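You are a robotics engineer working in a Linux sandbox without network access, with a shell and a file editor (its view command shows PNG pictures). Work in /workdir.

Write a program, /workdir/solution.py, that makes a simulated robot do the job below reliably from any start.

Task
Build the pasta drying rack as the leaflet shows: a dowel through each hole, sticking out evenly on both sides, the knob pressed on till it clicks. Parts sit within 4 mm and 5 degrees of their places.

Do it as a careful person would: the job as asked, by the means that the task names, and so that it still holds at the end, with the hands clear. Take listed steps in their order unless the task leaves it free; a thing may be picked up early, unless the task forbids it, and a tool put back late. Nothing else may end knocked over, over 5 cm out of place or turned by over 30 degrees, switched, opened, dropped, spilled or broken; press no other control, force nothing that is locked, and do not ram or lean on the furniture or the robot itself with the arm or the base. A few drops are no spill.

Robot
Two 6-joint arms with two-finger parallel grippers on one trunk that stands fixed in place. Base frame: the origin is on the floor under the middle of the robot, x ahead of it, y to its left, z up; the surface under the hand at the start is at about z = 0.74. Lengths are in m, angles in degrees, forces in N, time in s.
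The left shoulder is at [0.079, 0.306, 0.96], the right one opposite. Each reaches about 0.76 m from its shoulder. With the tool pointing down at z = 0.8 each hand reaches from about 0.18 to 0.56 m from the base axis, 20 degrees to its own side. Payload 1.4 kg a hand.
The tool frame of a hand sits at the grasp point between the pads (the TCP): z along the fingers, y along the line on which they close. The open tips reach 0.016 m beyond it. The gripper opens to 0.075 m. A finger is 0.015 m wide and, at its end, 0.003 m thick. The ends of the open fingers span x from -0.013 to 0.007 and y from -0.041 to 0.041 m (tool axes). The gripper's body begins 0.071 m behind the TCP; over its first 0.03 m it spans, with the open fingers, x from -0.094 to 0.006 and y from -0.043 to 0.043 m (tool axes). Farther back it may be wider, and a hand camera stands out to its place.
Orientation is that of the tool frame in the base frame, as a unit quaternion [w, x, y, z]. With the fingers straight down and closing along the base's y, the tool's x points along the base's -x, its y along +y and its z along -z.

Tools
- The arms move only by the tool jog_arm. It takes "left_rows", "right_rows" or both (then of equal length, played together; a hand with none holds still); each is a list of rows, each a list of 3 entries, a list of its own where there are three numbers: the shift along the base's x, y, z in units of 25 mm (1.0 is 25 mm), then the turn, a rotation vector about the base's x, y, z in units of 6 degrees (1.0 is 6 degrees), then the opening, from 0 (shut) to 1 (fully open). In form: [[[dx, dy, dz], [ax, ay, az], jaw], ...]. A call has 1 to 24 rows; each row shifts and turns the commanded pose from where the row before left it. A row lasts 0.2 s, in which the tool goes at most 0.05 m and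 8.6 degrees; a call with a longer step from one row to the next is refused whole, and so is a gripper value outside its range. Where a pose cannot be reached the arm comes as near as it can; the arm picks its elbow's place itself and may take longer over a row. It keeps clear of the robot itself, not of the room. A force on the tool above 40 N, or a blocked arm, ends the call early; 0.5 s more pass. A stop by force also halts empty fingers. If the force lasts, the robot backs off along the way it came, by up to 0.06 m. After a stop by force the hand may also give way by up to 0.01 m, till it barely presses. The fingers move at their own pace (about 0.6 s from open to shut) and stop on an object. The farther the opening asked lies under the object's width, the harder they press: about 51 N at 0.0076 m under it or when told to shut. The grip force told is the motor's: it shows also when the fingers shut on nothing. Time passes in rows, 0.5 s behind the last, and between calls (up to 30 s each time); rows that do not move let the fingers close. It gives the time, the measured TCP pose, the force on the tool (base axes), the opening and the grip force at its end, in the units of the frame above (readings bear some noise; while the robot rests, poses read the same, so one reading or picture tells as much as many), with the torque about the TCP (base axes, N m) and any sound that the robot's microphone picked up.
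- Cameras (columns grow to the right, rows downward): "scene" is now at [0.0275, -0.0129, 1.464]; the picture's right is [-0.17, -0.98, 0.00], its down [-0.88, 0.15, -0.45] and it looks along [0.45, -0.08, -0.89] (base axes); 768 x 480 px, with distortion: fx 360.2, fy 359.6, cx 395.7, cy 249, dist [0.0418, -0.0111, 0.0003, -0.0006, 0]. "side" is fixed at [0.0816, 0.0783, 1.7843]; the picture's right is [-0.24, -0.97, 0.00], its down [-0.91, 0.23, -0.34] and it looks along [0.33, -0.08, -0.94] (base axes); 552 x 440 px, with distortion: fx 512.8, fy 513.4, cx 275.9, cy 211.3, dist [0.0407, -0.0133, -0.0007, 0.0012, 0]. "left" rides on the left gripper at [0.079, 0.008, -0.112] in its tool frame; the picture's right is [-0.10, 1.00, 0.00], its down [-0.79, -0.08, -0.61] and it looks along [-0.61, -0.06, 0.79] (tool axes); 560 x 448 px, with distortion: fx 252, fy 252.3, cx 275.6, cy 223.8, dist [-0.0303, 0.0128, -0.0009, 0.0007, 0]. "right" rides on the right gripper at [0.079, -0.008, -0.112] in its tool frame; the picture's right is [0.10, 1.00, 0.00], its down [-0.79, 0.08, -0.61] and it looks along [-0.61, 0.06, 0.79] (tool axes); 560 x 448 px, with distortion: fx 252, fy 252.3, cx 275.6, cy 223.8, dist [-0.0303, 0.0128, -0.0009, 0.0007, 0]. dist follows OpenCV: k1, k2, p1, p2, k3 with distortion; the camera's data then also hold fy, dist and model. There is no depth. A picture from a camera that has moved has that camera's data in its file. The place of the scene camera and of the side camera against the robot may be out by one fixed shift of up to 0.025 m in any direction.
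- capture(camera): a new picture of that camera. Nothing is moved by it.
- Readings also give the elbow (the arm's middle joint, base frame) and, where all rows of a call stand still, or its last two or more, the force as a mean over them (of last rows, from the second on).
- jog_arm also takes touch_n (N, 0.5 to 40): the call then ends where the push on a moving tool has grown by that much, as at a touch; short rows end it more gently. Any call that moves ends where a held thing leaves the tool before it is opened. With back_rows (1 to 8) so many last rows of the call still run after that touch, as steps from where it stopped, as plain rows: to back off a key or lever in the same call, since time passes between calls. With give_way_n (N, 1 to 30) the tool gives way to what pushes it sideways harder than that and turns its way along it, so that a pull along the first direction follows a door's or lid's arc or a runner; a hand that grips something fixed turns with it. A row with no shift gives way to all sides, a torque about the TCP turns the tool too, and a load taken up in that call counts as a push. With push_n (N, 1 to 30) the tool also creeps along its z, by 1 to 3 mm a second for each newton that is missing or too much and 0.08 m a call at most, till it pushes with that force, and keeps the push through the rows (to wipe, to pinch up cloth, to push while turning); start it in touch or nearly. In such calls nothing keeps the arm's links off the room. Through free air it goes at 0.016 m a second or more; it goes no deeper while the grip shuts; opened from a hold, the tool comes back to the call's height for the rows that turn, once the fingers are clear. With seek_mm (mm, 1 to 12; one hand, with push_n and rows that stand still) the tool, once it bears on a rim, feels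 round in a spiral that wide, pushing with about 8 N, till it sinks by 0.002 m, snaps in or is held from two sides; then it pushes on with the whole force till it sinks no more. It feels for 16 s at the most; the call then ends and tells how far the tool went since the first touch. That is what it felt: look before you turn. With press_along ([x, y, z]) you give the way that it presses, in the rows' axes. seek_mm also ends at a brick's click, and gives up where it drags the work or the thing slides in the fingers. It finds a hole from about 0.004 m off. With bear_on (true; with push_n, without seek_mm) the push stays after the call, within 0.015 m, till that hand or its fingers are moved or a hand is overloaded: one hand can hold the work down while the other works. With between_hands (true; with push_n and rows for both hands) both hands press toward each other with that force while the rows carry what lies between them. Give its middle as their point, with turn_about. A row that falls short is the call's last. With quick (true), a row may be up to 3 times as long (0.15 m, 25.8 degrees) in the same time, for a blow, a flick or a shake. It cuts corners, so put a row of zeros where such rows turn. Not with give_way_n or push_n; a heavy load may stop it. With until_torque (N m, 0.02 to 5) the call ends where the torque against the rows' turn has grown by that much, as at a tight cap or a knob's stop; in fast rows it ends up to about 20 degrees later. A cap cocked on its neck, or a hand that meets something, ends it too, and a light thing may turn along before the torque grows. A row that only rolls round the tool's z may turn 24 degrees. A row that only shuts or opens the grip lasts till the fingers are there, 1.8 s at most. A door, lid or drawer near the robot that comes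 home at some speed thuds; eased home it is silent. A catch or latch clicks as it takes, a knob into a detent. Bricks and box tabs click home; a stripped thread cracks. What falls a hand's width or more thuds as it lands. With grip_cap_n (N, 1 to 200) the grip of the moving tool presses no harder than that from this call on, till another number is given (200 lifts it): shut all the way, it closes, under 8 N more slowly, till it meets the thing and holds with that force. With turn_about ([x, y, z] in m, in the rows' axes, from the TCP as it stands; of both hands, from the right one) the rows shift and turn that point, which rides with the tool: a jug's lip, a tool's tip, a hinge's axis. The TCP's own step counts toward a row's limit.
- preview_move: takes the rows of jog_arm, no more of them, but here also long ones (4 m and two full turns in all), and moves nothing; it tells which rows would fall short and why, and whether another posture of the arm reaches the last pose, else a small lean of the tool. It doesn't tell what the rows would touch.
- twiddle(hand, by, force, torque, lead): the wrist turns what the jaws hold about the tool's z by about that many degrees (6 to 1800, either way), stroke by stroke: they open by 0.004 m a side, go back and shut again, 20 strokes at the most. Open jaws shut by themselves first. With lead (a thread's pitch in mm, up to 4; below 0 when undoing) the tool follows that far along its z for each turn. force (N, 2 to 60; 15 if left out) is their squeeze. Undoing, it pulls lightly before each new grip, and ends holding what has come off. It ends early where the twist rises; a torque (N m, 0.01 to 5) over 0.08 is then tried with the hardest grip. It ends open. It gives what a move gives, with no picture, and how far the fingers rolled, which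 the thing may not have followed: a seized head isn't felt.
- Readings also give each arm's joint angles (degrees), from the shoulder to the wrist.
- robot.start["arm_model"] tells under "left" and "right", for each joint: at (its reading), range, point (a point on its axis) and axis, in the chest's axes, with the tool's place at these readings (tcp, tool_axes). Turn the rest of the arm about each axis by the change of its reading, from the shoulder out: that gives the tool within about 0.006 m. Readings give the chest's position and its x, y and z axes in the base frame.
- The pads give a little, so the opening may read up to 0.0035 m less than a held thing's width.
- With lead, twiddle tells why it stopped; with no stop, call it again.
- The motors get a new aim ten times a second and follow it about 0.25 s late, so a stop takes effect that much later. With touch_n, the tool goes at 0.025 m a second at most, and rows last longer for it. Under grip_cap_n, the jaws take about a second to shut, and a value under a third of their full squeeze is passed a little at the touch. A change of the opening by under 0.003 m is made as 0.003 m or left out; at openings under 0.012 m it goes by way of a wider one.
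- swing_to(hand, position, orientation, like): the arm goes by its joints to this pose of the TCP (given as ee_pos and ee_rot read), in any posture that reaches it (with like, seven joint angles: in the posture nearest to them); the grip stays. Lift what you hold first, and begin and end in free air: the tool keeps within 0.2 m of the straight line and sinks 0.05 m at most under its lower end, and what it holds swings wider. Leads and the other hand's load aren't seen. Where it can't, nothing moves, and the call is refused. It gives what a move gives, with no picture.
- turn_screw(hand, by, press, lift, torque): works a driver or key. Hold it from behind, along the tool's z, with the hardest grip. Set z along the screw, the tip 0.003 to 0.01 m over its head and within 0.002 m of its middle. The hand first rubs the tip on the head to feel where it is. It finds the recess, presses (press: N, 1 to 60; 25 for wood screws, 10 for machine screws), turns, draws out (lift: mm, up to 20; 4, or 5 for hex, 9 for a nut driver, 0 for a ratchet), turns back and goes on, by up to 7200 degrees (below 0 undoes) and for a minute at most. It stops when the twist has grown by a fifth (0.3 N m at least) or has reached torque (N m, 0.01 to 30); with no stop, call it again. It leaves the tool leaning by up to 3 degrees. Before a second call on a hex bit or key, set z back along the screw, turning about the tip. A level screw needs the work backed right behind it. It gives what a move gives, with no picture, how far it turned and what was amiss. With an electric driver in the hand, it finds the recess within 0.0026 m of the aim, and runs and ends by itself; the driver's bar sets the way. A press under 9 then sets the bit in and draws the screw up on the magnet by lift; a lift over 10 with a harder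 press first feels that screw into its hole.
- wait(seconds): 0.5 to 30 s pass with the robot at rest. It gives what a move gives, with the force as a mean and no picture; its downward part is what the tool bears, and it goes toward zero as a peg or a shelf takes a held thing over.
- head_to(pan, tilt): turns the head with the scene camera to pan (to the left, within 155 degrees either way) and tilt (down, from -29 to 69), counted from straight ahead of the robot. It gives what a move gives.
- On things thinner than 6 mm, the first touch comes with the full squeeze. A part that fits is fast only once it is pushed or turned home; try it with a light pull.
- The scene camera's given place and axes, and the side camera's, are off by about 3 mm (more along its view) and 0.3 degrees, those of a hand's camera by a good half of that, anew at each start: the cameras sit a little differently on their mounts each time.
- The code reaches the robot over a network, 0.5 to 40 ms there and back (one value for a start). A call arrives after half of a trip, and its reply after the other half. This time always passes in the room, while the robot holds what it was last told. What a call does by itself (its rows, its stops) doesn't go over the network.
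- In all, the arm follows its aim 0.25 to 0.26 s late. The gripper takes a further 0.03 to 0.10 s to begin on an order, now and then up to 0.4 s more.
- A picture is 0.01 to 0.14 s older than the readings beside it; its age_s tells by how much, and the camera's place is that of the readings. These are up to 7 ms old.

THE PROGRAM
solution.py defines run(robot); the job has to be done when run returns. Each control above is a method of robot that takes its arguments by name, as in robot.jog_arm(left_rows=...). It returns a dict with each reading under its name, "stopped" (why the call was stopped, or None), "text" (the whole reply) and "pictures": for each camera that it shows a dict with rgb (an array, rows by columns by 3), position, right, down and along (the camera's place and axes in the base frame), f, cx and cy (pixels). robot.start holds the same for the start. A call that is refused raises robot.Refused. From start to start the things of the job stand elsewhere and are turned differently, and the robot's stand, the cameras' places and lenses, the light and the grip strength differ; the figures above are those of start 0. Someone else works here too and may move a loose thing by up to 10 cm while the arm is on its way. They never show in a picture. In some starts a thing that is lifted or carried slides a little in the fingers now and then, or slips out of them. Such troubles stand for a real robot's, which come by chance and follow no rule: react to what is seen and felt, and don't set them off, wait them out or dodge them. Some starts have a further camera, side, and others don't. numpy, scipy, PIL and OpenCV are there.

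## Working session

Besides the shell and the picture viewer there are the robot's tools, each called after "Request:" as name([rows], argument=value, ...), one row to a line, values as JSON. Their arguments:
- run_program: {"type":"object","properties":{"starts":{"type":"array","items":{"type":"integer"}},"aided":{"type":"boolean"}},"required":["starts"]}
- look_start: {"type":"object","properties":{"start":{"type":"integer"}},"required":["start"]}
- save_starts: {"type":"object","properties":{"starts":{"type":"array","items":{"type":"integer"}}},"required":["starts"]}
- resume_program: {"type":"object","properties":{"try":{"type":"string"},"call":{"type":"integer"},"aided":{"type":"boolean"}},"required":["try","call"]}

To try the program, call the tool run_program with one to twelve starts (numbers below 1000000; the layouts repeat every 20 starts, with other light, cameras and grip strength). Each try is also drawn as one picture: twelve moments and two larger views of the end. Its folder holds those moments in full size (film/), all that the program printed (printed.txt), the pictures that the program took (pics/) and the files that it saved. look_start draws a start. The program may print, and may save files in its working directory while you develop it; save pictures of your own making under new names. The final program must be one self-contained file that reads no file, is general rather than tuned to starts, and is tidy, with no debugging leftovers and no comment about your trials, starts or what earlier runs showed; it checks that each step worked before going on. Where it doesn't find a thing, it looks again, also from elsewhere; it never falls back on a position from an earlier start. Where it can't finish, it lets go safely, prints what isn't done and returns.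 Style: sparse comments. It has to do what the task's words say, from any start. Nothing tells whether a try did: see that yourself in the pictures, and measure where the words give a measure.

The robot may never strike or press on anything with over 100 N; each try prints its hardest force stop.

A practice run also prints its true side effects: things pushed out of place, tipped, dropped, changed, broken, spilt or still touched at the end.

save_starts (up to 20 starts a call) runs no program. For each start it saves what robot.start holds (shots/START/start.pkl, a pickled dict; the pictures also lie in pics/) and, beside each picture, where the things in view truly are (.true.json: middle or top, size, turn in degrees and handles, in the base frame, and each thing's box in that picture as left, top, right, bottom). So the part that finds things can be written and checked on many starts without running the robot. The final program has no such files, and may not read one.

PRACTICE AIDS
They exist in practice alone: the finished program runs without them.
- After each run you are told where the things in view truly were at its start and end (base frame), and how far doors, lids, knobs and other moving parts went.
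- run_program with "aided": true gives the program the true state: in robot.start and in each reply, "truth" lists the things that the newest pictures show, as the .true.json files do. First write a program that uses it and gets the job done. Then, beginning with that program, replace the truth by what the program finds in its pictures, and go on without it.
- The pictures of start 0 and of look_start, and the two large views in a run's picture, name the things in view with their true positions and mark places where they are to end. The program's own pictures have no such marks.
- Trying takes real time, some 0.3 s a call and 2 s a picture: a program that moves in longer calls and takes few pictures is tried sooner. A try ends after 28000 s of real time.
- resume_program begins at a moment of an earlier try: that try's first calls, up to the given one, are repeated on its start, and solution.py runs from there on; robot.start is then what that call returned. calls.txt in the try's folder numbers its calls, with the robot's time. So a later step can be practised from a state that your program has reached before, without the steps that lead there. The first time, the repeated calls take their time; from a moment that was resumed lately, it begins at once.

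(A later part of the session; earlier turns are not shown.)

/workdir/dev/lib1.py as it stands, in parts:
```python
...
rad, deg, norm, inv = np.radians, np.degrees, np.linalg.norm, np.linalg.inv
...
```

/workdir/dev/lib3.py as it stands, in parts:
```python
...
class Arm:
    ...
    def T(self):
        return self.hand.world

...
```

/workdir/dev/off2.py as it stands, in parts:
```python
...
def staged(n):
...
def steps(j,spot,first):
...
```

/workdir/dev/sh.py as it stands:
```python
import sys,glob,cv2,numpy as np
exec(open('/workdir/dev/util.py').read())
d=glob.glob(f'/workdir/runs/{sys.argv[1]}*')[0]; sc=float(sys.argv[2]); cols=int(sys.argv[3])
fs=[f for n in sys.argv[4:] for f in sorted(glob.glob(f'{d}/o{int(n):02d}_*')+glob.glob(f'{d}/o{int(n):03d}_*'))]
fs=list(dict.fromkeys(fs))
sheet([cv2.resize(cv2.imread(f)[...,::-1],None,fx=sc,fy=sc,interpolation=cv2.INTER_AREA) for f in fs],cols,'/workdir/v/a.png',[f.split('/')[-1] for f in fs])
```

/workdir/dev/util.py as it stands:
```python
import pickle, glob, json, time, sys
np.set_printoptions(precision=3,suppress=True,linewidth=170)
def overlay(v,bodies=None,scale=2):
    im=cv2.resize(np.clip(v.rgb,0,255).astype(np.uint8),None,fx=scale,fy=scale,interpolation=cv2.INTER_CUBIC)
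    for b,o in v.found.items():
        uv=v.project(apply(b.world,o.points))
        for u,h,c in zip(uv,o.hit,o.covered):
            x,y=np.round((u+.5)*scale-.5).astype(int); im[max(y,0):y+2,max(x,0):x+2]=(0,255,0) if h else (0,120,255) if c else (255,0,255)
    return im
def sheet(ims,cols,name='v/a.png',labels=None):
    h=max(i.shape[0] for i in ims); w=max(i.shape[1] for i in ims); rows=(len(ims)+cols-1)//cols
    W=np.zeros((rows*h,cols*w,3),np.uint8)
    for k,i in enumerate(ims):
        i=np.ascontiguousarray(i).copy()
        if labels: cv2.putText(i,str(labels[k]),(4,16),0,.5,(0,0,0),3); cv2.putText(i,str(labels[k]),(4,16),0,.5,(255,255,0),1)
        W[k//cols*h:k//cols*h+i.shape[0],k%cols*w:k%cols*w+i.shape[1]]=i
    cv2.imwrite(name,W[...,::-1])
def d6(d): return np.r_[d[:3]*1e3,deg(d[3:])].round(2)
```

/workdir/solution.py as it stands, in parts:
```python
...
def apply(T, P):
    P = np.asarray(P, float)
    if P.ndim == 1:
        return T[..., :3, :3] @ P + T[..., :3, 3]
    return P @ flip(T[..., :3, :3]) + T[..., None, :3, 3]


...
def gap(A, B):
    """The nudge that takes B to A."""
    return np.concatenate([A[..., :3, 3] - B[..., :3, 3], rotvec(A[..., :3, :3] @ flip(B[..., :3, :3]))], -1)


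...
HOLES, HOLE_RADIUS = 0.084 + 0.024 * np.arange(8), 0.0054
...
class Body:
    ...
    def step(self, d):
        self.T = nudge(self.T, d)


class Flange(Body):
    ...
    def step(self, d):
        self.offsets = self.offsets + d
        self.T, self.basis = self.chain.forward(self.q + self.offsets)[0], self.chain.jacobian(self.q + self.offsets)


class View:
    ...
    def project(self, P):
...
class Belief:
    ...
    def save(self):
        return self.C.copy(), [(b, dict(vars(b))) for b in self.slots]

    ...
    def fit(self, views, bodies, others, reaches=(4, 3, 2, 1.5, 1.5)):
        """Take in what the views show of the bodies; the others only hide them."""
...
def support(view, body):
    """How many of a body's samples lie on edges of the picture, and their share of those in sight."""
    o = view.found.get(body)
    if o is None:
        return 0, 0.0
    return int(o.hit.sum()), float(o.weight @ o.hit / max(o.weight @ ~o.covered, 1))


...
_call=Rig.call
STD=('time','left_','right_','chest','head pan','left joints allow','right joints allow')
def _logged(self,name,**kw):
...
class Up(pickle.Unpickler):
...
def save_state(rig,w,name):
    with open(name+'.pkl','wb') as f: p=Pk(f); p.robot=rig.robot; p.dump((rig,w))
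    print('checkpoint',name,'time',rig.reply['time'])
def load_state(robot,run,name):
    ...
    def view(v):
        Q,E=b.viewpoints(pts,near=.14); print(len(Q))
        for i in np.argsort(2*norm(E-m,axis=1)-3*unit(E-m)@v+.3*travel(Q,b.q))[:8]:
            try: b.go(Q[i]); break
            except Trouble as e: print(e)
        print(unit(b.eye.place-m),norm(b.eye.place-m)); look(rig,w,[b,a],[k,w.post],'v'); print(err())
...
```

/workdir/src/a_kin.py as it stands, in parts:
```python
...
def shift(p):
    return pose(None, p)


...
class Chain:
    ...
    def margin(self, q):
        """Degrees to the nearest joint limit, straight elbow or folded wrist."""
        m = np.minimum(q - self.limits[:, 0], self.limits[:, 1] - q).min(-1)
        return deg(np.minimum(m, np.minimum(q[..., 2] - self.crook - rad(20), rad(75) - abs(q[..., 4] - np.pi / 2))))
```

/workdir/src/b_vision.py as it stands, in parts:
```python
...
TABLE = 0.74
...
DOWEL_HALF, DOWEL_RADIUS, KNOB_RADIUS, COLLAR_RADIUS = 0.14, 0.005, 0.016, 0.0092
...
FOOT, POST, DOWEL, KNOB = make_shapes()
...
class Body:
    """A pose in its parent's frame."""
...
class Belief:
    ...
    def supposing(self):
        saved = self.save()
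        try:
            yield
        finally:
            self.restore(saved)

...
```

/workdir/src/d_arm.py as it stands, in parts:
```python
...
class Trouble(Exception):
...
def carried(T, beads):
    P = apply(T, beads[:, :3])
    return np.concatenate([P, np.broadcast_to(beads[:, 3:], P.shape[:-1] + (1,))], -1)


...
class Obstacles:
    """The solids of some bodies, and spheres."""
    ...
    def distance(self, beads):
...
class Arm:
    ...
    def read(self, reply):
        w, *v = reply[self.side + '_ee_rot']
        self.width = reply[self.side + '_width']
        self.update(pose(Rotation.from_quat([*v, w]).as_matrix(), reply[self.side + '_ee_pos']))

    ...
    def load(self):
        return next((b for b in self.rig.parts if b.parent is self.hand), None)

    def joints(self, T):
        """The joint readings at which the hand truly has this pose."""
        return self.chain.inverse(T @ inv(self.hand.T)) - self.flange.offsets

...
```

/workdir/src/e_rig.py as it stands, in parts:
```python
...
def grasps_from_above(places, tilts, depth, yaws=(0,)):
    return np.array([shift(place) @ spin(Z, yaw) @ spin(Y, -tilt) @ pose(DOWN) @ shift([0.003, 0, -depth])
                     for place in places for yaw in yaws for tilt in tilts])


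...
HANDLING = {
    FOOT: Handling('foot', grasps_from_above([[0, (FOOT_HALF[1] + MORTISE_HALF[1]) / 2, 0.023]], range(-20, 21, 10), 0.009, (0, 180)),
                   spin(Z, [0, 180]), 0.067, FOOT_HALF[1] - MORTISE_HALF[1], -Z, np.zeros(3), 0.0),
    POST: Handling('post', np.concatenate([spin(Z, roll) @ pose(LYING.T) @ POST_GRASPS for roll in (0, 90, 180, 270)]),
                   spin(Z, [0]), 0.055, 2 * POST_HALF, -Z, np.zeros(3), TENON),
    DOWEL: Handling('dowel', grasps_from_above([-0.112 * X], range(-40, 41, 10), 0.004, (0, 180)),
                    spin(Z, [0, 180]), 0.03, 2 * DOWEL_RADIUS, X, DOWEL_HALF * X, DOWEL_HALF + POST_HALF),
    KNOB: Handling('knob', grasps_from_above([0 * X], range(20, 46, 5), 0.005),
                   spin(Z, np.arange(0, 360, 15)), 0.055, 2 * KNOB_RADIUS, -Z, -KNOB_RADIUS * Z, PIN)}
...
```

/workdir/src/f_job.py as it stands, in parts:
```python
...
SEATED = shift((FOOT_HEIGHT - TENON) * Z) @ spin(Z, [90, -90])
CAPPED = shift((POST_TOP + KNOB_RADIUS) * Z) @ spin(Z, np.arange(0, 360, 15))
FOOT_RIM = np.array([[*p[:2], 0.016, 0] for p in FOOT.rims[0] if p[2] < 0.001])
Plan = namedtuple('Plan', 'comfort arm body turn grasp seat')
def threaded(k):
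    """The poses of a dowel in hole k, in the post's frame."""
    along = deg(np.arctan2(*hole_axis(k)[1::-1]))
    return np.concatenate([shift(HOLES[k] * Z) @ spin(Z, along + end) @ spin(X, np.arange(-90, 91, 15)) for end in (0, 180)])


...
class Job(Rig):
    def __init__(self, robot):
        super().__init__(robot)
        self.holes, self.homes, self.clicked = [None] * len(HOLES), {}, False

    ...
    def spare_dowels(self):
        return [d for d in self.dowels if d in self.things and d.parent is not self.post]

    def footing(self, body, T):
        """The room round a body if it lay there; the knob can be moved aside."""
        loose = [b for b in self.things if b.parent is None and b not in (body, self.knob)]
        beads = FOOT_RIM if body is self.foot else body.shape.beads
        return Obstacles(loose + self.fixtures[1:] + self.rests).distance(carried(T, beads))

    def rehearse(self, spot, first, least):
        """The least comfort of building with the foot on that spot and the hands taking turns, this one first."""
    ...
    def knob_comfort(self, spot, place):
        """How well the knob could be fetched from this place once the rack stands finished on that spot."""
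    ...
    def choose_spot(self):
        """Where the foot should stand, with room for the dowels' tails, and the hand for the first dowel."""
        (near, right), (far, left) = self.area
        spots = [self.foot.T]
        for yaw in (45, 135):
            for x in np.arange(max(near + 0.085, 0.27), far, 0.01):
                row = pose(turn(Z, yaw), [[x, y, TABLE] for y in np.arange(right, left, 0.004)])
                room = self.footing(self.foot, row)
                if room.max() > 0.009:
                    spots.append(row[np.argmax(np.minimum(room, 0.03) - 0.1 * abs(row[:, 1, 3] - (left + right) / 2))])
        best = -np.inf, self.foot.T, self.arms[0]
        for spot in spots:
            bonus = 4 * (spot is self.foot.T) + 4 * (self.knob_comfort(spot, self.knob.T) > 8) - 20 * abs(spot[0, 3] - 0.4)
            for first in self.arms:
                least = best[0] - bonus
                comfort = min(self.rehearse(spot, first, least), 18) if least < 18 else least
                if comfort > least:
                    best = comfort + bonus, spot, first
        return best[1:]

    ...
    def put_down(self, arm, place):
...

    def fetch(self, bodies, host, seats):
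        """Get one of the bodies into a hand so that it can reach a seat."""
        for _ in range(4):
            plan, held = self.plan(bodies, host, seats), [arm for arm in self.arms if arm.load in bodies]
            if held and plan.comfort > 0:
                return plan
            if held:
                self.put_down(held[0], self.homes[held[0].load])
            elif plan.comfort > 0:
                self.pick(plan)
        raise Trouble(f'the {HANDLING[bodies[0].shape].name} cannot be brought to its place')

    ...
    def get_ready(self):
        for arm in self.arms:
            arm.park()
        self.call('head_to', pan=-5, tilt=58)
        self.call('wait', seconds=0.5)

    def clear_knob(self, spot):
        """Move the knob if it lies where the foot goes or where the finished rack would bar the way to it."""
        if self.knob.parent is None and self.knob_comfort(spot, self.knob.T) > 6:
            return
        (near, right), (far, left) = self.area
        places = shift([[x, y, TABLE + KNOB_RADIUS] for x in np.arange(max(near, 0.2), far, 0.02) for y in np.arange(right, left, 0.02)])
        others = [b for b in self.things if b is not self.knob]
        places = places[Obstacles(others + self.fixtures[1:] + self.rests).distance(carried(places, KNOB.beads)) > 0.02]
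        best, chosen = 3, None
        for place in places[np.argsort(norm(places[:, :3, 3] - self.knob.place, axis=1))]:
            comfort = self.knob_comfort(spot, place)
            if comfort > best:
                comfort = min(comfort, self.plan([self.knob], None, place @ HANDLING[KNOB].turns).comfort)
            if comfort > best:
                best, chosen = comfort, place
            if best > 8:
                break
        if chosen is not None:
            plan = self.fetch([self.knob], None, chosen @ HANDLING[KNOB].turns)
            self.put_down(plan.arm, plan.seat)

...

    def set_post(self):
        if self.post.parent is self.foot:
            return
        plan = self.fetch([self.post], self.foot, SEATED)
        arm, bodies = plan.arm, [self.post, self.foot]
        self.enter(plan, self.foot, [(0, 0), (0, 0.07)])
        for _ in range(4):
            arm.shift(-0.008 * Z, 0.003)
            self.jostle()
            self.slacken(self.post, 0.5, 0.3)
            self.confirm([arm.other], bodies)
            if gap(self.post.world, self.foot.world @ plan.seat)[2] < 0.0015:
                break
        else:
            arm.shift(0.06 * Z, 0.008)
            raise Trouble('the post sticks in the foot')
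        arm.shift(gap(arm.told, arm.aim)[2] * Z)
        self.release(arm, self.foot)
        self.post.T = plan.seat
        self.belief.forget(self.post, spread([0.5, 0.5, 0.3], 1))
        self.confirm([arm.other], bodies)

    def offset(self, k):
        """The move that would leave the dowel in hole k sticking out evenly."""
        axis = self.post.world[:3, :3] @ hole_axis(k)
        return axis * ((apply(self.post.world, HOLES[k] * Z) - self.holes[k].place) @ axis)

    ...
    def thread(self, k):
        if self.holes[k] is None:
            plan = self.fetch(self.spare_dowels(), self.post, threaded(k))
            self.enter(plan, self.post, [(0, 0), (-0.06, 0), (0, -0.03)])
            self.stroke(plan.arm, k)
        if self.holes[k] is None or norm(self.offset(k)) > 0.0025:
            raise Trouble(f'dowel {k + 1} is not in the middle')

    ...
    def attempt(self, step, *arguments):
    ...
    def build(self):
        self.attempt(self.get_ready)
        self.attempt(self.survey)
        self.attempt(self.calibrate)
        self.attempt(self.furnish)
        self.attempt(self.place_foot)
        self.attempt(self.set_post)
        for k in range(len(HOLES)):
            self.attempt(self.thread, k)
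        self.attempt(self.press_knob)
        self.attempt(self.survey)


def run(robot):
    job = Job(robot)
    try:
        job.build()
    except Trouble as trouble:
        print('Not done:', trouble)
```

```bash
cd /workdir; python - <<'E'
p='src/f_job.py'; s=open(p).read()
s=s.replace("FOOT_RIM = np.array([[*p[:2], 0.016, 0] for p in FOOT.rims[0] if p[2] < 0.001])","FOOT_RIM = np.array([[*p[:2], z, 0] for p in FOOT.rims[0] if p[2] < 0.001 for z in (0.001, 0.017)])")
s=s.replace('''                least = best[0] - bonus
                comfort = min(self.rehearse(spot, first, least), 18) if least < 18 else least
''','''                least, most = best[0] - bonus, 18 if spot is self.foot.T else min(18, 9 + 400 * self.footing(self.foot, spot))
                comfort = min(self.rehearse(spot, first, least), most) if least < most else least
''')
a=s.index('    def clear_knob(self'); b=s.index('    def set_post')
s=s[:a]+'''    def move(self, body, place):
        plan = self.fetch([body], None, place @ HANDLING[body.shape].turns)
        self.put_down(plan.arm, plan.seat)

    def knob_place(self, spot):
        """A free place near the knob, if possible one from which it can be fetched when the rack stands on that spot."""
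        (near, right), (far, left) = self.area
        places = shift([[x, y, TABLE + KNOB_RADIUS] for x in np.arange(max(near + 0.01, 0.19), far, 0.015)
                        for y in np.arange(right, left, 0.015)])
        room = np.minimum(self.footing(self.knob, places), Obstacles([Body(spot, None, FOOT)]).distance(carried(places, KNOB.beads)))
        places, best = places[room > 0.018], (0, None)
        for place in places[np.argsort(norm(places[:, :3, 3] - self.knob.place, axis=1))]:
            later = min(max(self.knob_comfort(spot, place), 1), 12)
            if later > best[0]:
                now = self.plan([self.knob], None, place @ HANDLING[KNOB].turns).comfort
                best = (min(later, now), place) if min(later, now) > best[0] else best
            if best[0] == 12:
                break
        return best[1]

    def draw_post_near(self):
        """From far out the post can't be taken at an angle that lets the wrist stand it upright."""
        self.empty_hands()
        grasp = self.post.world @ HANDLING[POST].grasps.reshape(4, 4, -1, 4, 4)[:, 1, 2]
        grasp = grasp[grasp[:, 2, 2].argmin()]
        places = self.post.T @ shift(-np.outer([0.06, 0.045, 0.03], Z))
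        places = places[self.footing(self.post, places) > 0]
        if len(places) and max(arm.chain.margin(arm.joints(grasp)) for arm in self.arms) < 0:
            self.move(self.post, places[0])

    def empty_hands(self):
        for arm in self.arms:
            if arm.load:
                self.put_down(arm, self.homes[arm.load])

    def place_foot(self):
        self.empty_hands()
        spot, self.first = self.choose_spot()
        if spot is self.foot.T:
            return
        if Obstacles([Body(spot, None, FOOT)]).distance(carried(self.knob.T, KNOB.beads)) < 0.012:
            place = self.knob_place(spot)
            if place is None:
                raise Trouble('there is no room for the knob')
            self.move(self.knob, place)
        self.move(self.foot, spot)
        if norm(self.foot.place - spot[:3, 3]) > 0.01 or abs(self.foot.T[:3, 0] @ spot[:3, 1]) > 0.1:
            raise Trouble('the foot came to stand off its spot')

    def clear_knob(self):
        """Move the knob if the finished rack would bar the way to it."""
        self.empty_hands()
        if self.knob_comfort(self.foot.T, self.knob.T) < 6:
            place = self.knob_place(self.foot.T)
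            if place is not None:
                self.move(self.knob, place)

'''+s[b:]
s=s.replace('''        self.attempt(self.place_foot)
        self.attempt(self.set_post)
''','''        self.attempt(self.draw_post_near)
        self.attempt(self.place_foot)
        self.attempt(self.set_post)
        self.attempt(self.clear_knob)
''')
open(p,'w').write(s)
E
cat > dev/an18.py <<'E'
exec(open('/workdir/dev/off2.py').read())
for n in map(int,sys.argv[1:]):
    j=staged(n); t=time.time(); out=[]
    def move(b,place):
        p=j.plan([b],None,place@HANDLING[b.shape].turns)
        out.append('%s->%s %s%.0f'%(HANDLING[b.shape].name,place[:2,3],p.arm.side[0] if p.arm else '-',p.comfort)); b.T=place
    j.move=move
    try:
        j.draw_post_near(); j.place_foot()
    except Trouble as e: out.append(str(e))
    spot=j.foot.T
    st=steps(j,spot,j.first)
    p=j.plan([j.post],j.foot,SEATED); j.post.parent,j.post.T=j.foot,p.seat
    j.clear_knob()
    print('%2d front %.3f yaw %4.0f post %.0f knob %.0f %.0fs |'%(n,j.front,deg(np.arctan2(spot[1,0],spot[0,0])),p.comfort,j.knob_comfort(spot,j.knob.T),time.time()-t),'; '.join(out),'\n      ',st,flush=True)
E
(timeout 550 python dev/an18.py 0 1 2 3 4 5 6 7 8 9 > /tmp/a.txt 2>&1 &  timeout 550 python dev/an18.py 10 11 12 13 14 15 16 17 18 19 > /tmp/b.txt 2>&1; wait); cat /tmp/a.txt /tmp/b.txt
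```

```text
 0 front 0.585 yaw   45 post 12 knob 15 7s | foot->[ 0.398 -0.153] r20; knob->[ 0.263 -0.085] r13 
        Fr20 l18(9 g2) L19(13 g15) R26(13 g14) L20(13 g15) R23(13 g14) L22(12 g14) R23(13 g14) L20(13 g15) R23(13 g15)
 1 front 0.541 yaw   45 post 20 knob 13 8s | knob->[ 0.232 -0.051] r13; foot->[ 0.347 -0.09 ] r20; knob->[0.262 0.024] l13 
        Fl20 l20(10 g23) L23(13 g14) R24(13 g13) L23(13 g13) R23(13 g14) L23(13 g13) R23(13 g14) L23(13 g12) R24(13 g15)
 2 front 0.492 yaw   45 post 10 knob 13 6s | foot->[ 0.31  -0.181] r20; knob->[ 0.4   -0.056] r13 
        Fr20 l10(9 g25) L15(13 g14) R21(13 g13) L19(13 g13) R23(13 g14) L21(12 g12) R23(13 g14) L21(12 g12) R24(13 g15)
 3 front 0.530 yaw   45 post 17 knob 15 7s | foot->[ 0.33  -0.065] l20; knob->[0.465 0.057] l13 
        Fl20 l17(10 g23) L23(13 g14) R23(13 g13) L23(13 g14) R14(7 g12) L23(13 g14) R23(13 g14) L23(13 g14) R24(13 g15)
 4 front 0.490 yaw   45 post 18 knob 17 16s | foot->[ 0.3   -0.032] r20; knob->[0.265 0.082] r5 
        Fr20 l18(9 g21) L19(13 g14) R20(13 g13) L23(13 g13) R23(13 g13) L23(13 g14) R24(13 g13) L24(13 g13) R24(13 g15)
 5 front 0.488 yaw   45 post 11 knob 11 7s | knob->[ 0.265 -0.257] l11; foot->[ 0.31  -0.121] r20 
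        Fr20 l11(5 g22) L11(13 g16) R17(13 g14) L22(13 g13) R22(13 g14) L23(12 g12) R23(13 g14) L23(13 g12) R24(13 g15)
 6 front 0.531 yaw   45 post 19 knob 18 7s | knob->[ 0.385 -0.238] r13; foot->[ 0.33  -0.126] r20 
        Fr20 l19(10 g24) L20(13 g14) R23(13 g13) L20(13 g14) R23(13 g14) L20(13 g14) R23(13 g14) L20(13 g14) R24(13 g15)
 7 front 0.486 yaw   45 post 17 knob 18 4s | foot->[ 0.3   -0.024] l20 
        Fl20 l17(10 g21) L18(13 g14) R17(13 g14) L23(13 g13) R21(13 g14) L24(12 g12) R23(13 g14) L24(13 g14) R24(13 g15)
 8 front 0.586 yaw   45 post 17 knob 18 5s | knob->[ 0.27  -0.024] r13; foot->[ 0.4   -0.037] r20 
        Fl20 l17(8 g1) L18(13 g15) R26(13 g14) L23(13 g14) R23(13 g14) L23(13 g14) R23(13 g14) L23(13 g14) R23(13 g15)
 9 front 0.680 yaw -127 post 20 knob 8 2s | post->[0.293 0.125] l9 
        Fr17 l20(10 g2) r27(13 g7) l26(13 g7) r27(13 g7) l26(13 g7) r26(13 g7) l26(13 g8) r25(13 g7) l26(13 g8)
10 front 0.660 yaw   45 post 16 knob 16 6s | post->[0.286 0.035] l8; knob->[ 0.552 -0.232] r13; foot->[ 0.472 -0.118] r20 
        Fr20 l16(10 g3) L20(13 g15) R25(13 g15) L22(13 g15) R21(13 g15) L22(13 g15) R21(13 g15) L22(13 g15) R21(13 g15)
11 front 0.530 yaw   45 post 17 knob 18 7s | foot->[ 0.344 -0.169] r20; knob->[ 0.444 -0.291] r13 
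        Fr20 l17(9 g24) L17(13 g15) R23(13 g14) L18(13 g15) R23(13 g14) L18(13 g15) R23(13 g14) L18(13 g15) R24(13 g15)
12 front 0.601 yaw   45 post 21 knob 18 8s | foot->[0.476 0.037] l20 
        Fl20 l21(10 g7) l16(13 g14) r21(13 g15) l20(13 g14) r21(13 g14) l20(13 g14) r22(13 g14) L22(13 g15) r22(13 g14)
13 front 0.588 yaw   45 post 20 knob 18 6s | foot->[ 0.493 -0.026] r20 
        Fr20 l20(10 g8) l18(13 g15) r17(13 g15) l22(13 g14) r18(13 g15) l22(13 g14) R22(13 g15) l22(13 g14) R22(13 g15)
14 front 0.501 yaw   45 post 18 knob 18 6s | foot->[ 0.3   -0.082] r20; knob->[0.235 0.033] l13 
        Fr20 l18(9 g21) L21(13 g14) R16(13 g14) L21(13 g14) R20(13 g14) L21(13 g14) R23(13 g13) L21(13 g14) R24(13 g15)
15 front 0.591 yaw   45 post 17 knob 14 8s | foot->[ 0.397 -0.035] r20; knob->[ 0.517 -0.152] r13 
        Fl20 l17(9 g9) L24(13 g14) R26(13 g14) L23(13 g14) R23(13 g14) L23(13 g14) R23(13 g14) L23(13 g14) R23(13 g15)
16 front 0.524 yaw   45 post 19 knob 15 6s | foot->[ 0.331 -0.13 ] r20; knob->[ 0.241 -0.255] r13 
        Fr20 l19(10 g24) L20(13 g14) R23(13 g13) L22(13 g13) R23(13 g14) L22(13 g13) R23(13 g14) L23(13 g12) R24(13 g15)
17 front 0.630 yaw   45 post 14 knob 18 5s | foot->[ 0.511 -0.037] r19 
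        Fr20 l14(10 g3) l20(13 g15) r17(13 g15) l20(13 g15) r18(13 g15) l20(13 g15) r18(13 g15) L20(13 g15) R18(13 g15)
18 front 0.632 yaw   45 post 19 knob 18 5s | foot->[ 0.476 -0.025] r20 
        Fr20 l19(10 g2) r24(13 g6) l24(13 g6) r24(13 g6) l24(13 g7) r24(13 g7) l26(13 g7) r25(13 g7) l25(13 g7)
19 front 0.490 yaw   45 post 11 knob 18 7s | foot->[ 0.31  -0.082] r20; knob->[ 0.34  -0.203] r13 
        Fr20 l11(6 g21) L13(13 g16) R20(12 g13) L22(13 g14) R21(13 g14) L22(13 g14) R23(13 g14) L23(12 g13) R24(13 g15)
```

```bash
cd /workdir; python - <<'E'
p='src/e_rig.py'; s=open(p).read()
s=s.replace("grasps_from_above([0 * X], range(20, 46, 5), 0.005)","grasps_from_above([0 * X], (0, 10, 20, 25, 30, 35, 40, 45), 0.005)")
open(p,'w').write(s)
p='src/f_job.py'; s=open(p).read()
s=s.replace('''            plan = self.fetch(self.spare_dowels(), self.post, threaded(k))
''','''            plan = self.fetch(self.spare_dowels(), self.post, threaded(k), self.first.other if k % 2 else self.first)
''')
s=s.replace('''    def fetch(self, bodies, host, seats):
        """Get one of the bodies into a hand so that it can reach a seat."""
        for _ in range(4):
            plan, held = self.plan(bodies, host, seats), [arm for arm in self.arms if arm.load in bodies]
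''','''    def fetch(self, bodies, host, seats, rather=None):
        """Get one of the bodies into a hand so that it can reach a seat."""
        for _ in range(4):
            plan, held = self.plan(bodies, host, seats, rather and [rather]), [arm for arm in self.arms if arm.load in bodies]
            if plan.comfort < 3:
                plan = self.plan(bodies, host, seats)
''')
s=s.replace("self.holes, self.homes, self.clicked = [None] * len(HOLES), {}, False","self.holes, self.homes, self.clicked, self.first = [None] * len(HOLES), {}, False, self.arms[0]")
open(p,'w').write(s)
E
cat > dev/hook.py <<'E'


# ---- dev hook
import pickle, glob, time, traceback
np.set_printoptions(precision=2, suppress=True, linewidth=170)
class G: n = 0; step = 0; t = 0; truth = []; calls = 0; skip = 0; stop = 999; save = True; verbose = True
def d6(d): return np.r_[d[:3] * 1e3, deg(d[3:])].round(1)
def overlay(v, scale=1.5):
    im = cv2.resize(np.clip(v.rgb, 0, 255).astype(np.uint8), None, fx=scale, fy=scale, interpolation=cv2.INTER_CUBIC)
    for b, o in v.found.items():
        uv = v.project(apply(b.world, o.points))
        for u, h, c in zip(uv, o.hit, o.covered):
            x, y = np.round((u + .5) * scale - .5).astype(int); im[max(y, 0):y + 2, max(x, 0):x + 2] = (0, 255, 0) if h else (0, 120, 255) if c else (255, 0, 255)
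    return im
def nm(rig, b): return HANDLING[b.shape].name[0] + (str(rig.dowels.index(b)) if b in rig.dowels else '')
def log(*a): print('%6.1f' % G.t, *a, flush=True)
STD = ('time', 'left_', 'right_', 'chest', 'head pan', 'left joints allow', 'right joints allow')
def wrap_method(cls, name):
    def deco(f):
        old = getattr(cls, name)
        setattr(cls, name, lambda self, *a, **k: f(old, self, *a, **k))
    return deco
@wrap_method(Rig, 'call')
def _(old, self, name, **kw):
    r = old(self, name, **kw); G.t = r['time']; G.calls += 1; G.last = r
    odd = [l for l in r['text'].split('\n') if l and not l.startswith(STD)]
    if odd or r['stopped']: log('   !!', r['stopped'], odd)
    return r
@wrap_method(Rig, 'picture')
def _(old, self, arm=None):
    cap = self.robot.capture
    class R:
        def capture(s, **k):
            r = cap(**k); G.truth = r.get('truth', []); return r
    robot, self.robot = self.robot, R()
    try: v = old(self, arm)
    finally: self.robot = robot
    G.calls += 1; v.n = G.n; G.n += 1; v.name = arm.side if arm else 'scene'; v.truth = G.truth
    return v
def dump(v):
    if G.save: cv2.imwrite(f'o{v.n:03d}_{v.name}.jpg', overlay(v)[..., ::-1])
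@wrap_method(Rig, 'observe')
def _(old, self, views, bodies):
    before = {b: b.world for b in bodies}
    r = old(self, views, bodies)
    for v in views: dump(v)
    if G.verbose or r:
        log('  see', ' '.join(f'{v.n}{v.name[0]}' for v in views), ' '.join('%s %.0f/%.0f' % (nm(self, b), *support(views, b)) for b in bodies if support(views, b)[1] > 0),
            '| moved', d6(gap(bodies[0].world, before[bodies[0]])) if bodies else '', 'ASTRAY ' + ' '.join(nm(self, b) for b in r) if r else '')
    return r
@wrap_method(Rig, 'find')
def _(old, self, view):
    old(self, view); self.belief.save()
    with self.belief.supposing(): self.belief.fit([view], self.things, self.things) if self.things else 0; dump(view)
    log('  find', view.n, 'missing', [nm(self, b) for b in self.missing])
@wrap_method(Job, 'pick')
def _(old, self, plan):
    g = np.argmin(abs(HANDLING[plan.body.shape].grasps - plan.grasp).sum((1, 2)))
    log(' pick', nm(self, plan.body), plan.arm.side, 'grasp', g, 'comfort %.0f' % plan.comfort, plan.body.place * 1e3)
    old(self, plan); log(' held width %.4f' % plan.arm.width)
@wrap_method(Job, 'put_down')
def _(old, self, arm, place):
    b = arm.load; log(' put', nm(self, b), place[:3, 3] * 1e3); old(self, arm, place); log(' put off', d6(gap(b.world, place)))
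@wrap_method(Job, 'enter')
def _(old, self, plan, host, sights):
    log(' enter', nm(self, plan.body), plan.arm.side, 'comfort %.0f' % plan.comfort, 'way', (host.world @ plan.seat)[:3, :3] @ HANDLING[plan.body.shape].way)
    r = old(self, plan, host, sights); log(' entered', d6(gap(plan.body.world, host.world @ plan.seat))); return r
@wrap_method(Job, 'stroke')
def _(old, self, arm, k):
    old(self, arm, k); log(' offset', self.offset(k) * 1e3 if self.holes[k] else None)
class Pk(pickle.Pickler):
    def persistent_id(self, o):
        for n in ('FOOT', 'POST', 'DOWEL', 'KNOB'):
            if o is globals()[n]: return n
        if isinstance(o, type) and globals().get(o.__name__) is o: return o.__name__
        if o is self.robot: return 'robot'
class Up(pickle.Unpickler):
    def persistent_load(self, n): return self.robot if n == 'robot' else globals()[n]
class Stop(Exception): pass
@wrap_method(Job, 'attempt')
def _(old, self, step, *a):
    G.step += 1
    if G.step <= G.skip: return
    def logged(*a):
        try: return step(*a)
        except Trouble as e: log('TROUBLE', e, '@', [f'{f.name}:{f.lineno}' for f in traceback.extract_tb(e.__traceback__) if f.name not in ('_', '<lambda>', 'logged')]); raise
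    log('STEP', G.step, step.__name__, *a)
    r = old(self, logged, *a)
    with open(f'ck{G.step}.pkl', 'wb') as f: p = Pk(f); p.robot = self.robot; p.dump((self, G.n, G.calls, G.t))
    log('checkpoint', G.step, 'call', G.calls, 'cpu %.0f' % time.process_time())
    if G.step >= G.stop: raise Stop
    return r
def run(robot):
    if G.skip:
        u = Up(open(glob.glob(f'/workdir/runs/{G.run}*/ck{G.skip}.pkl')[0], 'rb')); u.robot = robot; job, G.n, G.calls, G.t = u.load()
    else: job = Job(robot)
    try: job.build()
    except Trouble as trouble: print('Not done:', trouble)
    except Stop: pass
E
cat > dev/mk.sh <<'E'
#!/bin/bash
# mk.sh            -> final;  mk.sh 'G.stop=5; ...' -> with dev hook
cd /workdir; cat src/[a-f]_*.py > solution.py
if [ $# -gt 0 ]; then cat dev/hook.py >> solution.py; for l in "$@"; do if [ -f "dev/$l.py" ]; then cat dev/$l.py >> solution.py; else echo "$l" >> solution.py; fi; done; fi
python -m py_compile solution.py
E
dev/mk.sh 'G.stop=10'
```

```text
(no output)
```

Request:
run_program(starts=[0], aided=true)

```text
start 0: the program ran to its end; ended at 173 s after 77 calls; force stops 0; side effects: none; picture: runs/024_start0/film.png
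truly, at the start (base frame, m): rack foot middle [0.379, -0.183, 0.755], turned -179.0 degrees; rack post middle [0.394, -0.006, 0.754], turned -82.0 degrees; long dowel middle [0.431, 0.195, 0.757], turned -5.0 degrees; long dowel middle [0.427, 0.155, 0.757], turned -5.0 degrees; long dowel middle [0.377, -0.31, 0.757], turned -7.0 degrees; long dowel middle [0.372, -0.35, 0.757], turned -7.0 degrees; long dowel middle [0.424, 0.115, 0.757], turned -5.0 degrees; long dowel middle [0.421, 0.077, 0.757], turned -5.0 degrees; long dowel middle [0.367, -0.39, 0.757], turned -7.0 degrees; long dowel middle [0.362, -0.428, 0.757], turned -7.0 degrees; red knob middle [0.277, -0.078, 0.756], turned -175.0 degrees; short peppermint stick middle [0.32, 0.412, 0.769], turned -90.0 degrees; gingerbread man middle [0.295, 0.468, 0.778], turned -90.0 degrees; short peppermint stick middle [0.37, 0.412, 0.769], turned -90.0 degrees; fir tree cookie middle [0.345, 0.468, 0.779], turned -90.0 degrees; surfboard cookie middle [0.395, 0.468, 0.783], turned -90.0 degrees
truly, at the end (base frame, m): rack foot middle [0.379, -0.183, 0.755], turned -179.0 degrees; rack post middle [0.379, -0.183, 0.889], turned -179.0 degrees; long dowel middle [0.431, 0.195, 0.757], turned -5.0 degrees; long dowel middle [0.427, 0.155, 0.757], turned -5.0 degrees; long dowel middle [0.377, -0.31, 0.757], turned -7.0 degrees; long dowel middle [0.372, -0.35, 0.757], turned -7.0 degrees; long dowel middle [0.424, 0.115, 0.757], turned -5.0 degrees; long dowel middle [0.421, 0.077, 0.757], turned -5.0 degrees; long dowel middle [0.367, -0.39, 0.757], turned -7.0 degrees; long dowel middle [0.362, -0.428, 0.757], turned -7.0 degrees; red knob middle [0.277, -0.078, 0.756], turned -175.0 degrees; gingerbread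 man middle [0.295, 0.468, 0.778], turned -90.0 degrees; fir tree cookie middle [0.345, 0.468, 0.779], turned -90.0 degrees; short peppermint stick middle [0.32, 0.412, 0.769], turned -90.0 degrees; cookie rack middle [0.345, 0.45, 0.747], turned -90.0 degrees; surfboard cookie middle [0.395, 0.468, 0.783], turned -90.0 degrees
int 4 call 33 cpu 19
  92.7 STEP 5 draw_post_near
  92.7 checkpoint 5 call 33 cpu 19
  92.7 STEP 6 place_foot
  92.7 checkpoint 6 call 33 cpu 30
  92.7 STEP 7 set_post
  92.7  pick p left grasp 10 comfort 19 [260.95 -25.02 753.88]
 111.0   see 10l p 115/115 | moved [-2.4  1.1  0.  -0.   0.   0.1] 
 113.4   see 11l p 104/105 | moved [-0.4 -0.5  0.  -0.   0.  -0.1] 
 119.3  held width 0.0277
 119.3  enter p left comfort 20 way [-0. -0. -1.]
 127.8   see 12r p 260/283 f 70/71 | moved [-0.1  5.2 -3.2  1.   0.1 -0.4] 
 129.1   see 13r p 255/278 f 71/72 | moved [-0.1 -0.3  0.5 -0.  -0.1 -0. ] 
 130.3   see 14r p 257/280 f 69/70 | moved [-0.3 -0.2 -0.1  0.  -0.  -0. ] 
 134.4   see 15r p 92/95 f 110/112 | moved [-0.9 -0.1 -0.1 -0.   0.1 -0.1] 
 135.9   see 16r p 84/88 f 74/76 | moved [-0.9 -0.2  0.2  0.   0.1 -0. ] 
 137.1   see 17r p 92/95 f 85/87 | moved [-0.4 -0.  -0.1  0.   0.   0. ] 
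 143.9   see 18r p 91/102 f 73/75 | moved [ 0.2 -0.2 -0.  -0.   0.   0. ] 
 143.9  entered [-0.2  0.4  7.1  0.3  0.3 -0.1]
 145.5   see 19r p 98/102 f 73/75 | moved [ 0.3 -0.3  0.3 -0.2 -0.   0. ] 
 150.4   see 20r p 99/102 f 73/75 | moved [ 0.2 -0.3  0.2  0.2  0.1  0.2] 
 150.4 checkpoint 7 call 66 cpu 32
 150.4 STEP 8 clear_knob
 150.4 checkpoint 8 call 66 cpu 32
 150.4 STEP 9 thread 0
 150.4 TROUBLE the dowel cannot be brought to its place @ ['thread:1548', 'fetch:1360']
 165.0   see 21s f 59/63 k 48/48 d0 73/121 d1 96/121 d2 103/122 d3 94/121 d4 74/122 d5 86/121 d6 96/123 d7 113/122 | moved [ 0.1 -0.1 -0.  -0.   0.  -0.2] 
 165.0   find 21 missing []
 165.0 TROUBLE the dowel cannot be brought to its place @ ['thread:1548', 'fetch:1360']
 167.7   see 22s f 59/63 k 48/48 d0 76/121 d1 96/121 d2 100/122 d3 93/121 d4 78/122 d5 80/121 d6 97/123 d7 111/122 | moved [ 0. -0. -0. -0.  0. -0.] 
 167.7   find 22 missing []
 167.7 TROUBLE the dowel cannot be brought to its place @ ['thread:1548', 'fetch:1360']
 170.4   see 23s f 59/63 k 48/48 d0 80/121 d1 93/121 d2 104/122 d3 90/121 d4 76/122 d5 78/121 d6 92/123 d7 113/122 | moved [-0.1  0.  -0.  -0.   0.   0. ] 
 170.4   find 23 missing []
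 170.4 TROUBLE the dowel cannot be brought to its place @ ['thread:1548', 'fetch:1360']
 173.2   see 24s f 59/64 k 48/48 d0 81/121 d1 96/121 d2 98/122 d3 91/121 d4 78/122 d5 82/121 d6 96/123 d7 115/122 | moved [ 0. -0. -0. -0.  0. -0.] 
 173.2   find 24 missing []
 173.2 TROUBLE the dowel cannot be brought to its place @ ['thread:1548', 'fetch:1360']
Not done: the dowel cannot be brought to its place
```

```bash
cd /workdir; head -40 runs/024_start0/printed.txt; head -40 runs/024_start0/calls.txt | cut -c1-150; python dev/sh.py 024 0.6 3 0 1 2 5 6 9
```

```text
   0.0 STEP 1 get_ready
   7.7 checkpoint 1 call 4 cpu 0
   7.7 STEP 2 survey
   7.7   see 0s  | moved  
   7.7   find 0 missing []
   7.7 checkpoint 2 call 5 cpu 14
   7.7 STEP 3 calibrate
  28.0   see 1l f 80/80 p 60/67 k 25/26 | moved [ 1.9 10.9 -0.1  0.  -0.   0. ] 
  36.1   see 2l f 119/120 p 148/149 d2 75/81 d5 85/101 | moved [-1.7 -0.8  0.3 -0.   0.   0. ] ASTRAY d1 d3 d6
  44.8   see 3l f 106/107 p 106/109 k 46/48 d0 31/31 d2 58/83 d3 25/33 d4 24/24 | moved [ 0.9  0.3 -0.  -0.  -0.   0. ] 
  52.1   see 4l f 94/95 p 113/113 k 47/48 d2 31/36 d3 57/66 | moved [-0.2 -0.3  0.1 -0.   0.  -0. ] ASTRAY d6
  66.7   see 5r f 110/110 p 226/230 k 30/30 | moved [ 3.   2.3 -0.1 -0.   0.   0.2] 
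  69.5   see 6r f 101/101 p 146/157 k 5/10 d2 0/2 d3 61/85 | moved [ 2.   1.6 -0.1  0.   0.   0.1] ASTRAY d6
  76.6   see 7r f 94/96 p 292/300 k 50/53 d0 37/42 d1 16/22 d2 124/126 d4 74/77 d5 26/30 | moved [ 0.4  0.2 -0.1  0.   0.   0. ] ASTRAY d6
  85.5   see 8r f 80/81 p 279/288 d0 26/48 d2 106/111 d4 54/61 | moved [-0.5 -0.9 -0.   0.   0.   0. ] ASTRAY d6
  85.5 checkpoint 3 call 30 cpu 18
  85.5 STEP 4 furnish
  92.7   see 9s f 106/110 p 108/108 k 48/48 d0 100/121 d1 96/121 d2 80/122 d3 93/121 d4 72/122 d5 82/121 d6 94/123 d7 112/122 | moved [-0.  0. -0.  0. -0.  0.] 
  92.7 checkpoint 4 call 33 cpu 19
  92.7 STEP 5 draw_post_near
  92.7 checkpoint 5 call 33 cpu 19
  92.7 STEP 6 place_foot
  92.7 checkpoint 6 call 33 cpu 30
  92.7 STEP 7 set_post
  92.7  pick p left grasp 10 comfort 19 [260.95 -25.02 753.88]
 111.0   see 10l p 115/115 | moved [-2.4  1.1  0.  -0.   0.   0.1] 
 113.4   see 11l p 104/105 | moved [-0.4 -0.5  0.  -0.   0.  -0.1] 
 119.3  held width 0.0277
 119.3  enter p left comfort 20 way [-0. -0. -1.]
 127.8   see 12r p 260/283 f 70/71 | moved [-0.1  5.2 -3.2  1.   0.1 -0.4] 
 129.1   see 13r p 255/278 f 71/72 | moved [-0.1 -0.3  0.5 -0.  -0.1 -0. ] 
 130.3   see 14r p 257/280 f 69/70 | moved [-0.3 -0.2 -0.1  0.  -0.  -0. ] 
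 134.4   see 15r p 92/95 f 110/112 | moved [-0.9 -0.1 -0.1 -0.   0.1 -0.1] 
 135.9   see 16r p 84/88 f 74/76 | moved [-0.9 -0.2  0.2  0.   0.1 -0. ] 
 137.1   see 17r p 92/95 f 85/87 | moved [-0.4 -0.  -0.1  0.   0.   0. ] 
 143.9   see 18r p 91/102 f 73/75 | moved [ 0.2 -0.2 -0.  -0.   0.   0. ] 
 143.9  entered [-0.2  0.4  7.1  0.3  0.3 -0.1]
 145.5   see 19r p 98/102 f 73/75 | moved [ 0.3 -0.3  0.3 -0.2 -0.   0. ] 
 150.4   see 20r p 99/102 f 73/75 | moved [ 0.2 -0.3  0.2  0.2  0.1  0.2] 
 150.4 checkpoint 7 call 66 cpu 32
1 2.7 s jog_arm
2 5.6 s jog_arm
3 6.7 s head_to
4 7.7 s wait
5 7.7 s capture
6 26.5 s jog_arm
7 28.0 s jog_arm
8 28.0 s capture
9 33.6 s jog_arm
10 36.1 s jog_arm
11 36.2 s capture
12 42.1 s jog_arm
13 44.8 s jog_arm
14 44.8 s capture
15 50.6 s jog_arm
16 52.1 s jog_arm
17 52.2 s capture
18 58.0 s jog_arm
19 59.7 s jog_arm
20 65.2 s jog_arm
21 66.7 s jog_arm
22 66.7 s capture
23 69.5 s jog_arm
24 69.5 s capture
25 75.4 s jog_arm
26 76.6 s jog_arm
27 76.6 s capture
28 82.6 s jog_arm
29 85.5 s jog_arm
30 85.5 s capture
31 91.4 s jog_arm
32 92.7 s jog_arm
33 92.8 s capture
34 110.1 s jog_arm
35 111.0 s jog_arm
36 111.0 s capture
37 112.5 s jog_arm
38 113.4 s jog_arm
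39 113.4 s capture
40 115.0 s jog_arm
```

View /workdir/v/a.png

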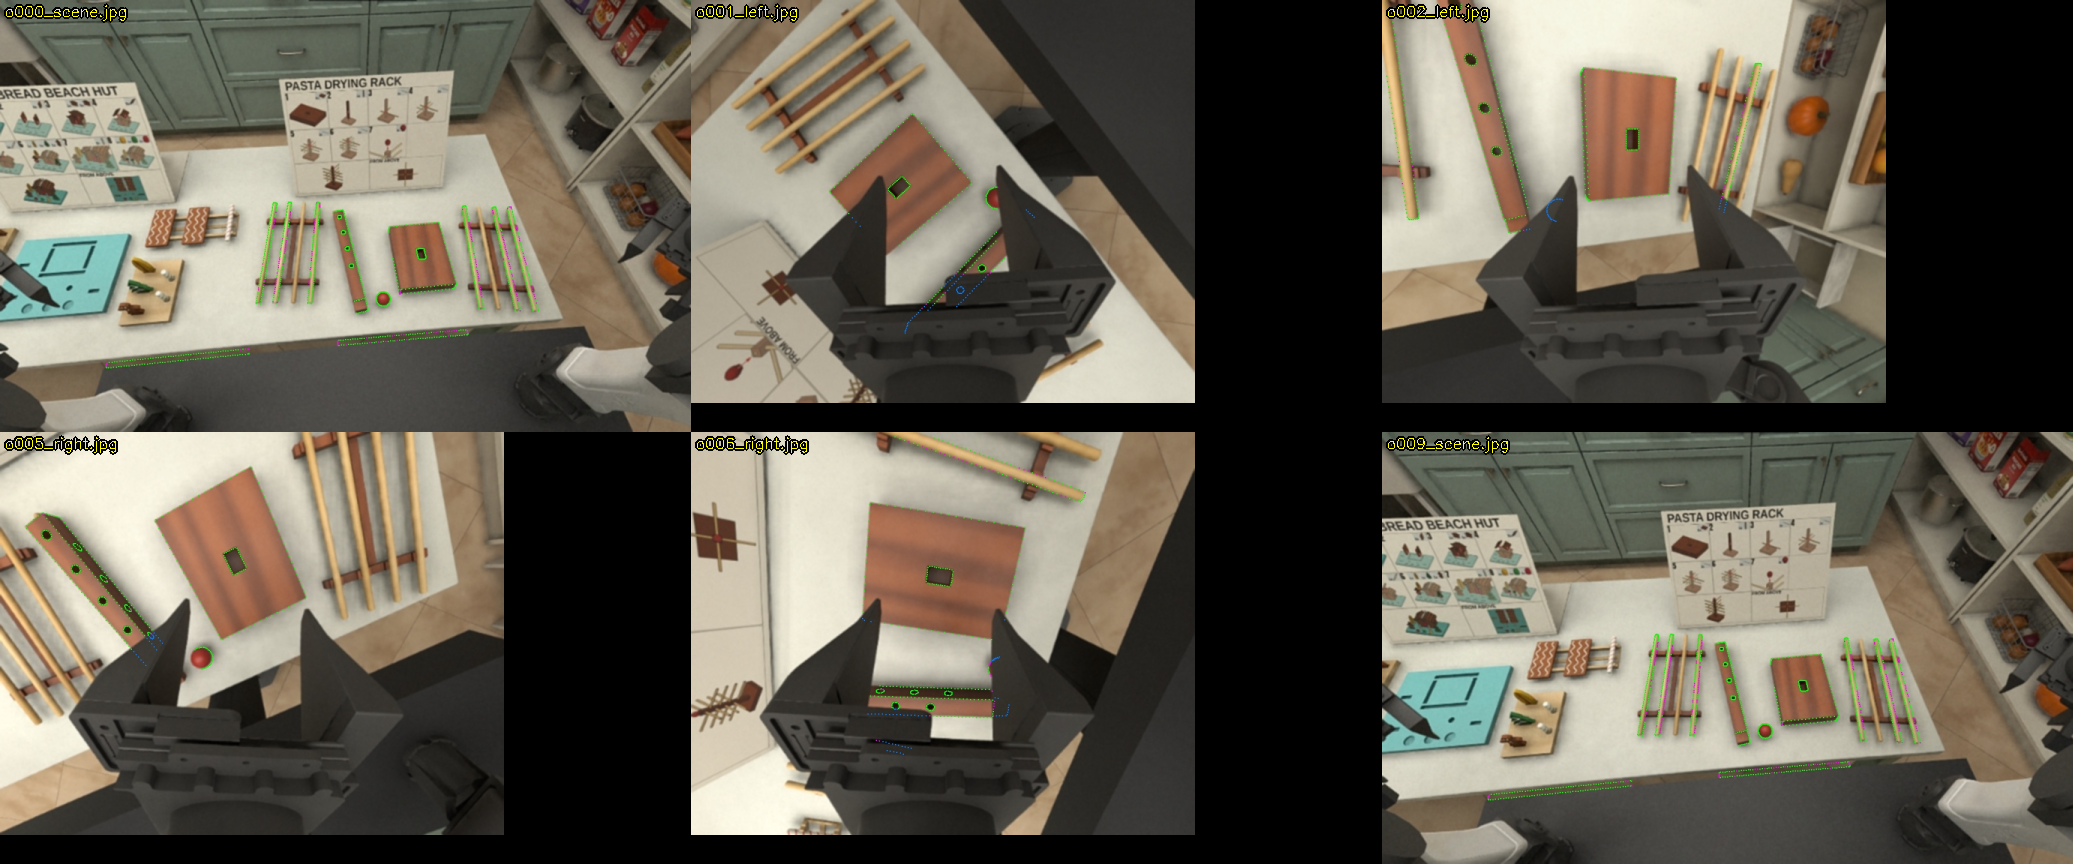

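```bash
cd /workdir; cat > dev/collect.py <<'E'
def run(robot):
    job = Job(robot); job.get_ready()
    r = robot.capture(camera='scene')
    pickle.dump((dict(robot.start), dict(G.last), dict(r)), open('data.pkl', 'wb'))
E
dev/mk.sh collect
```

```text
(no output)
```

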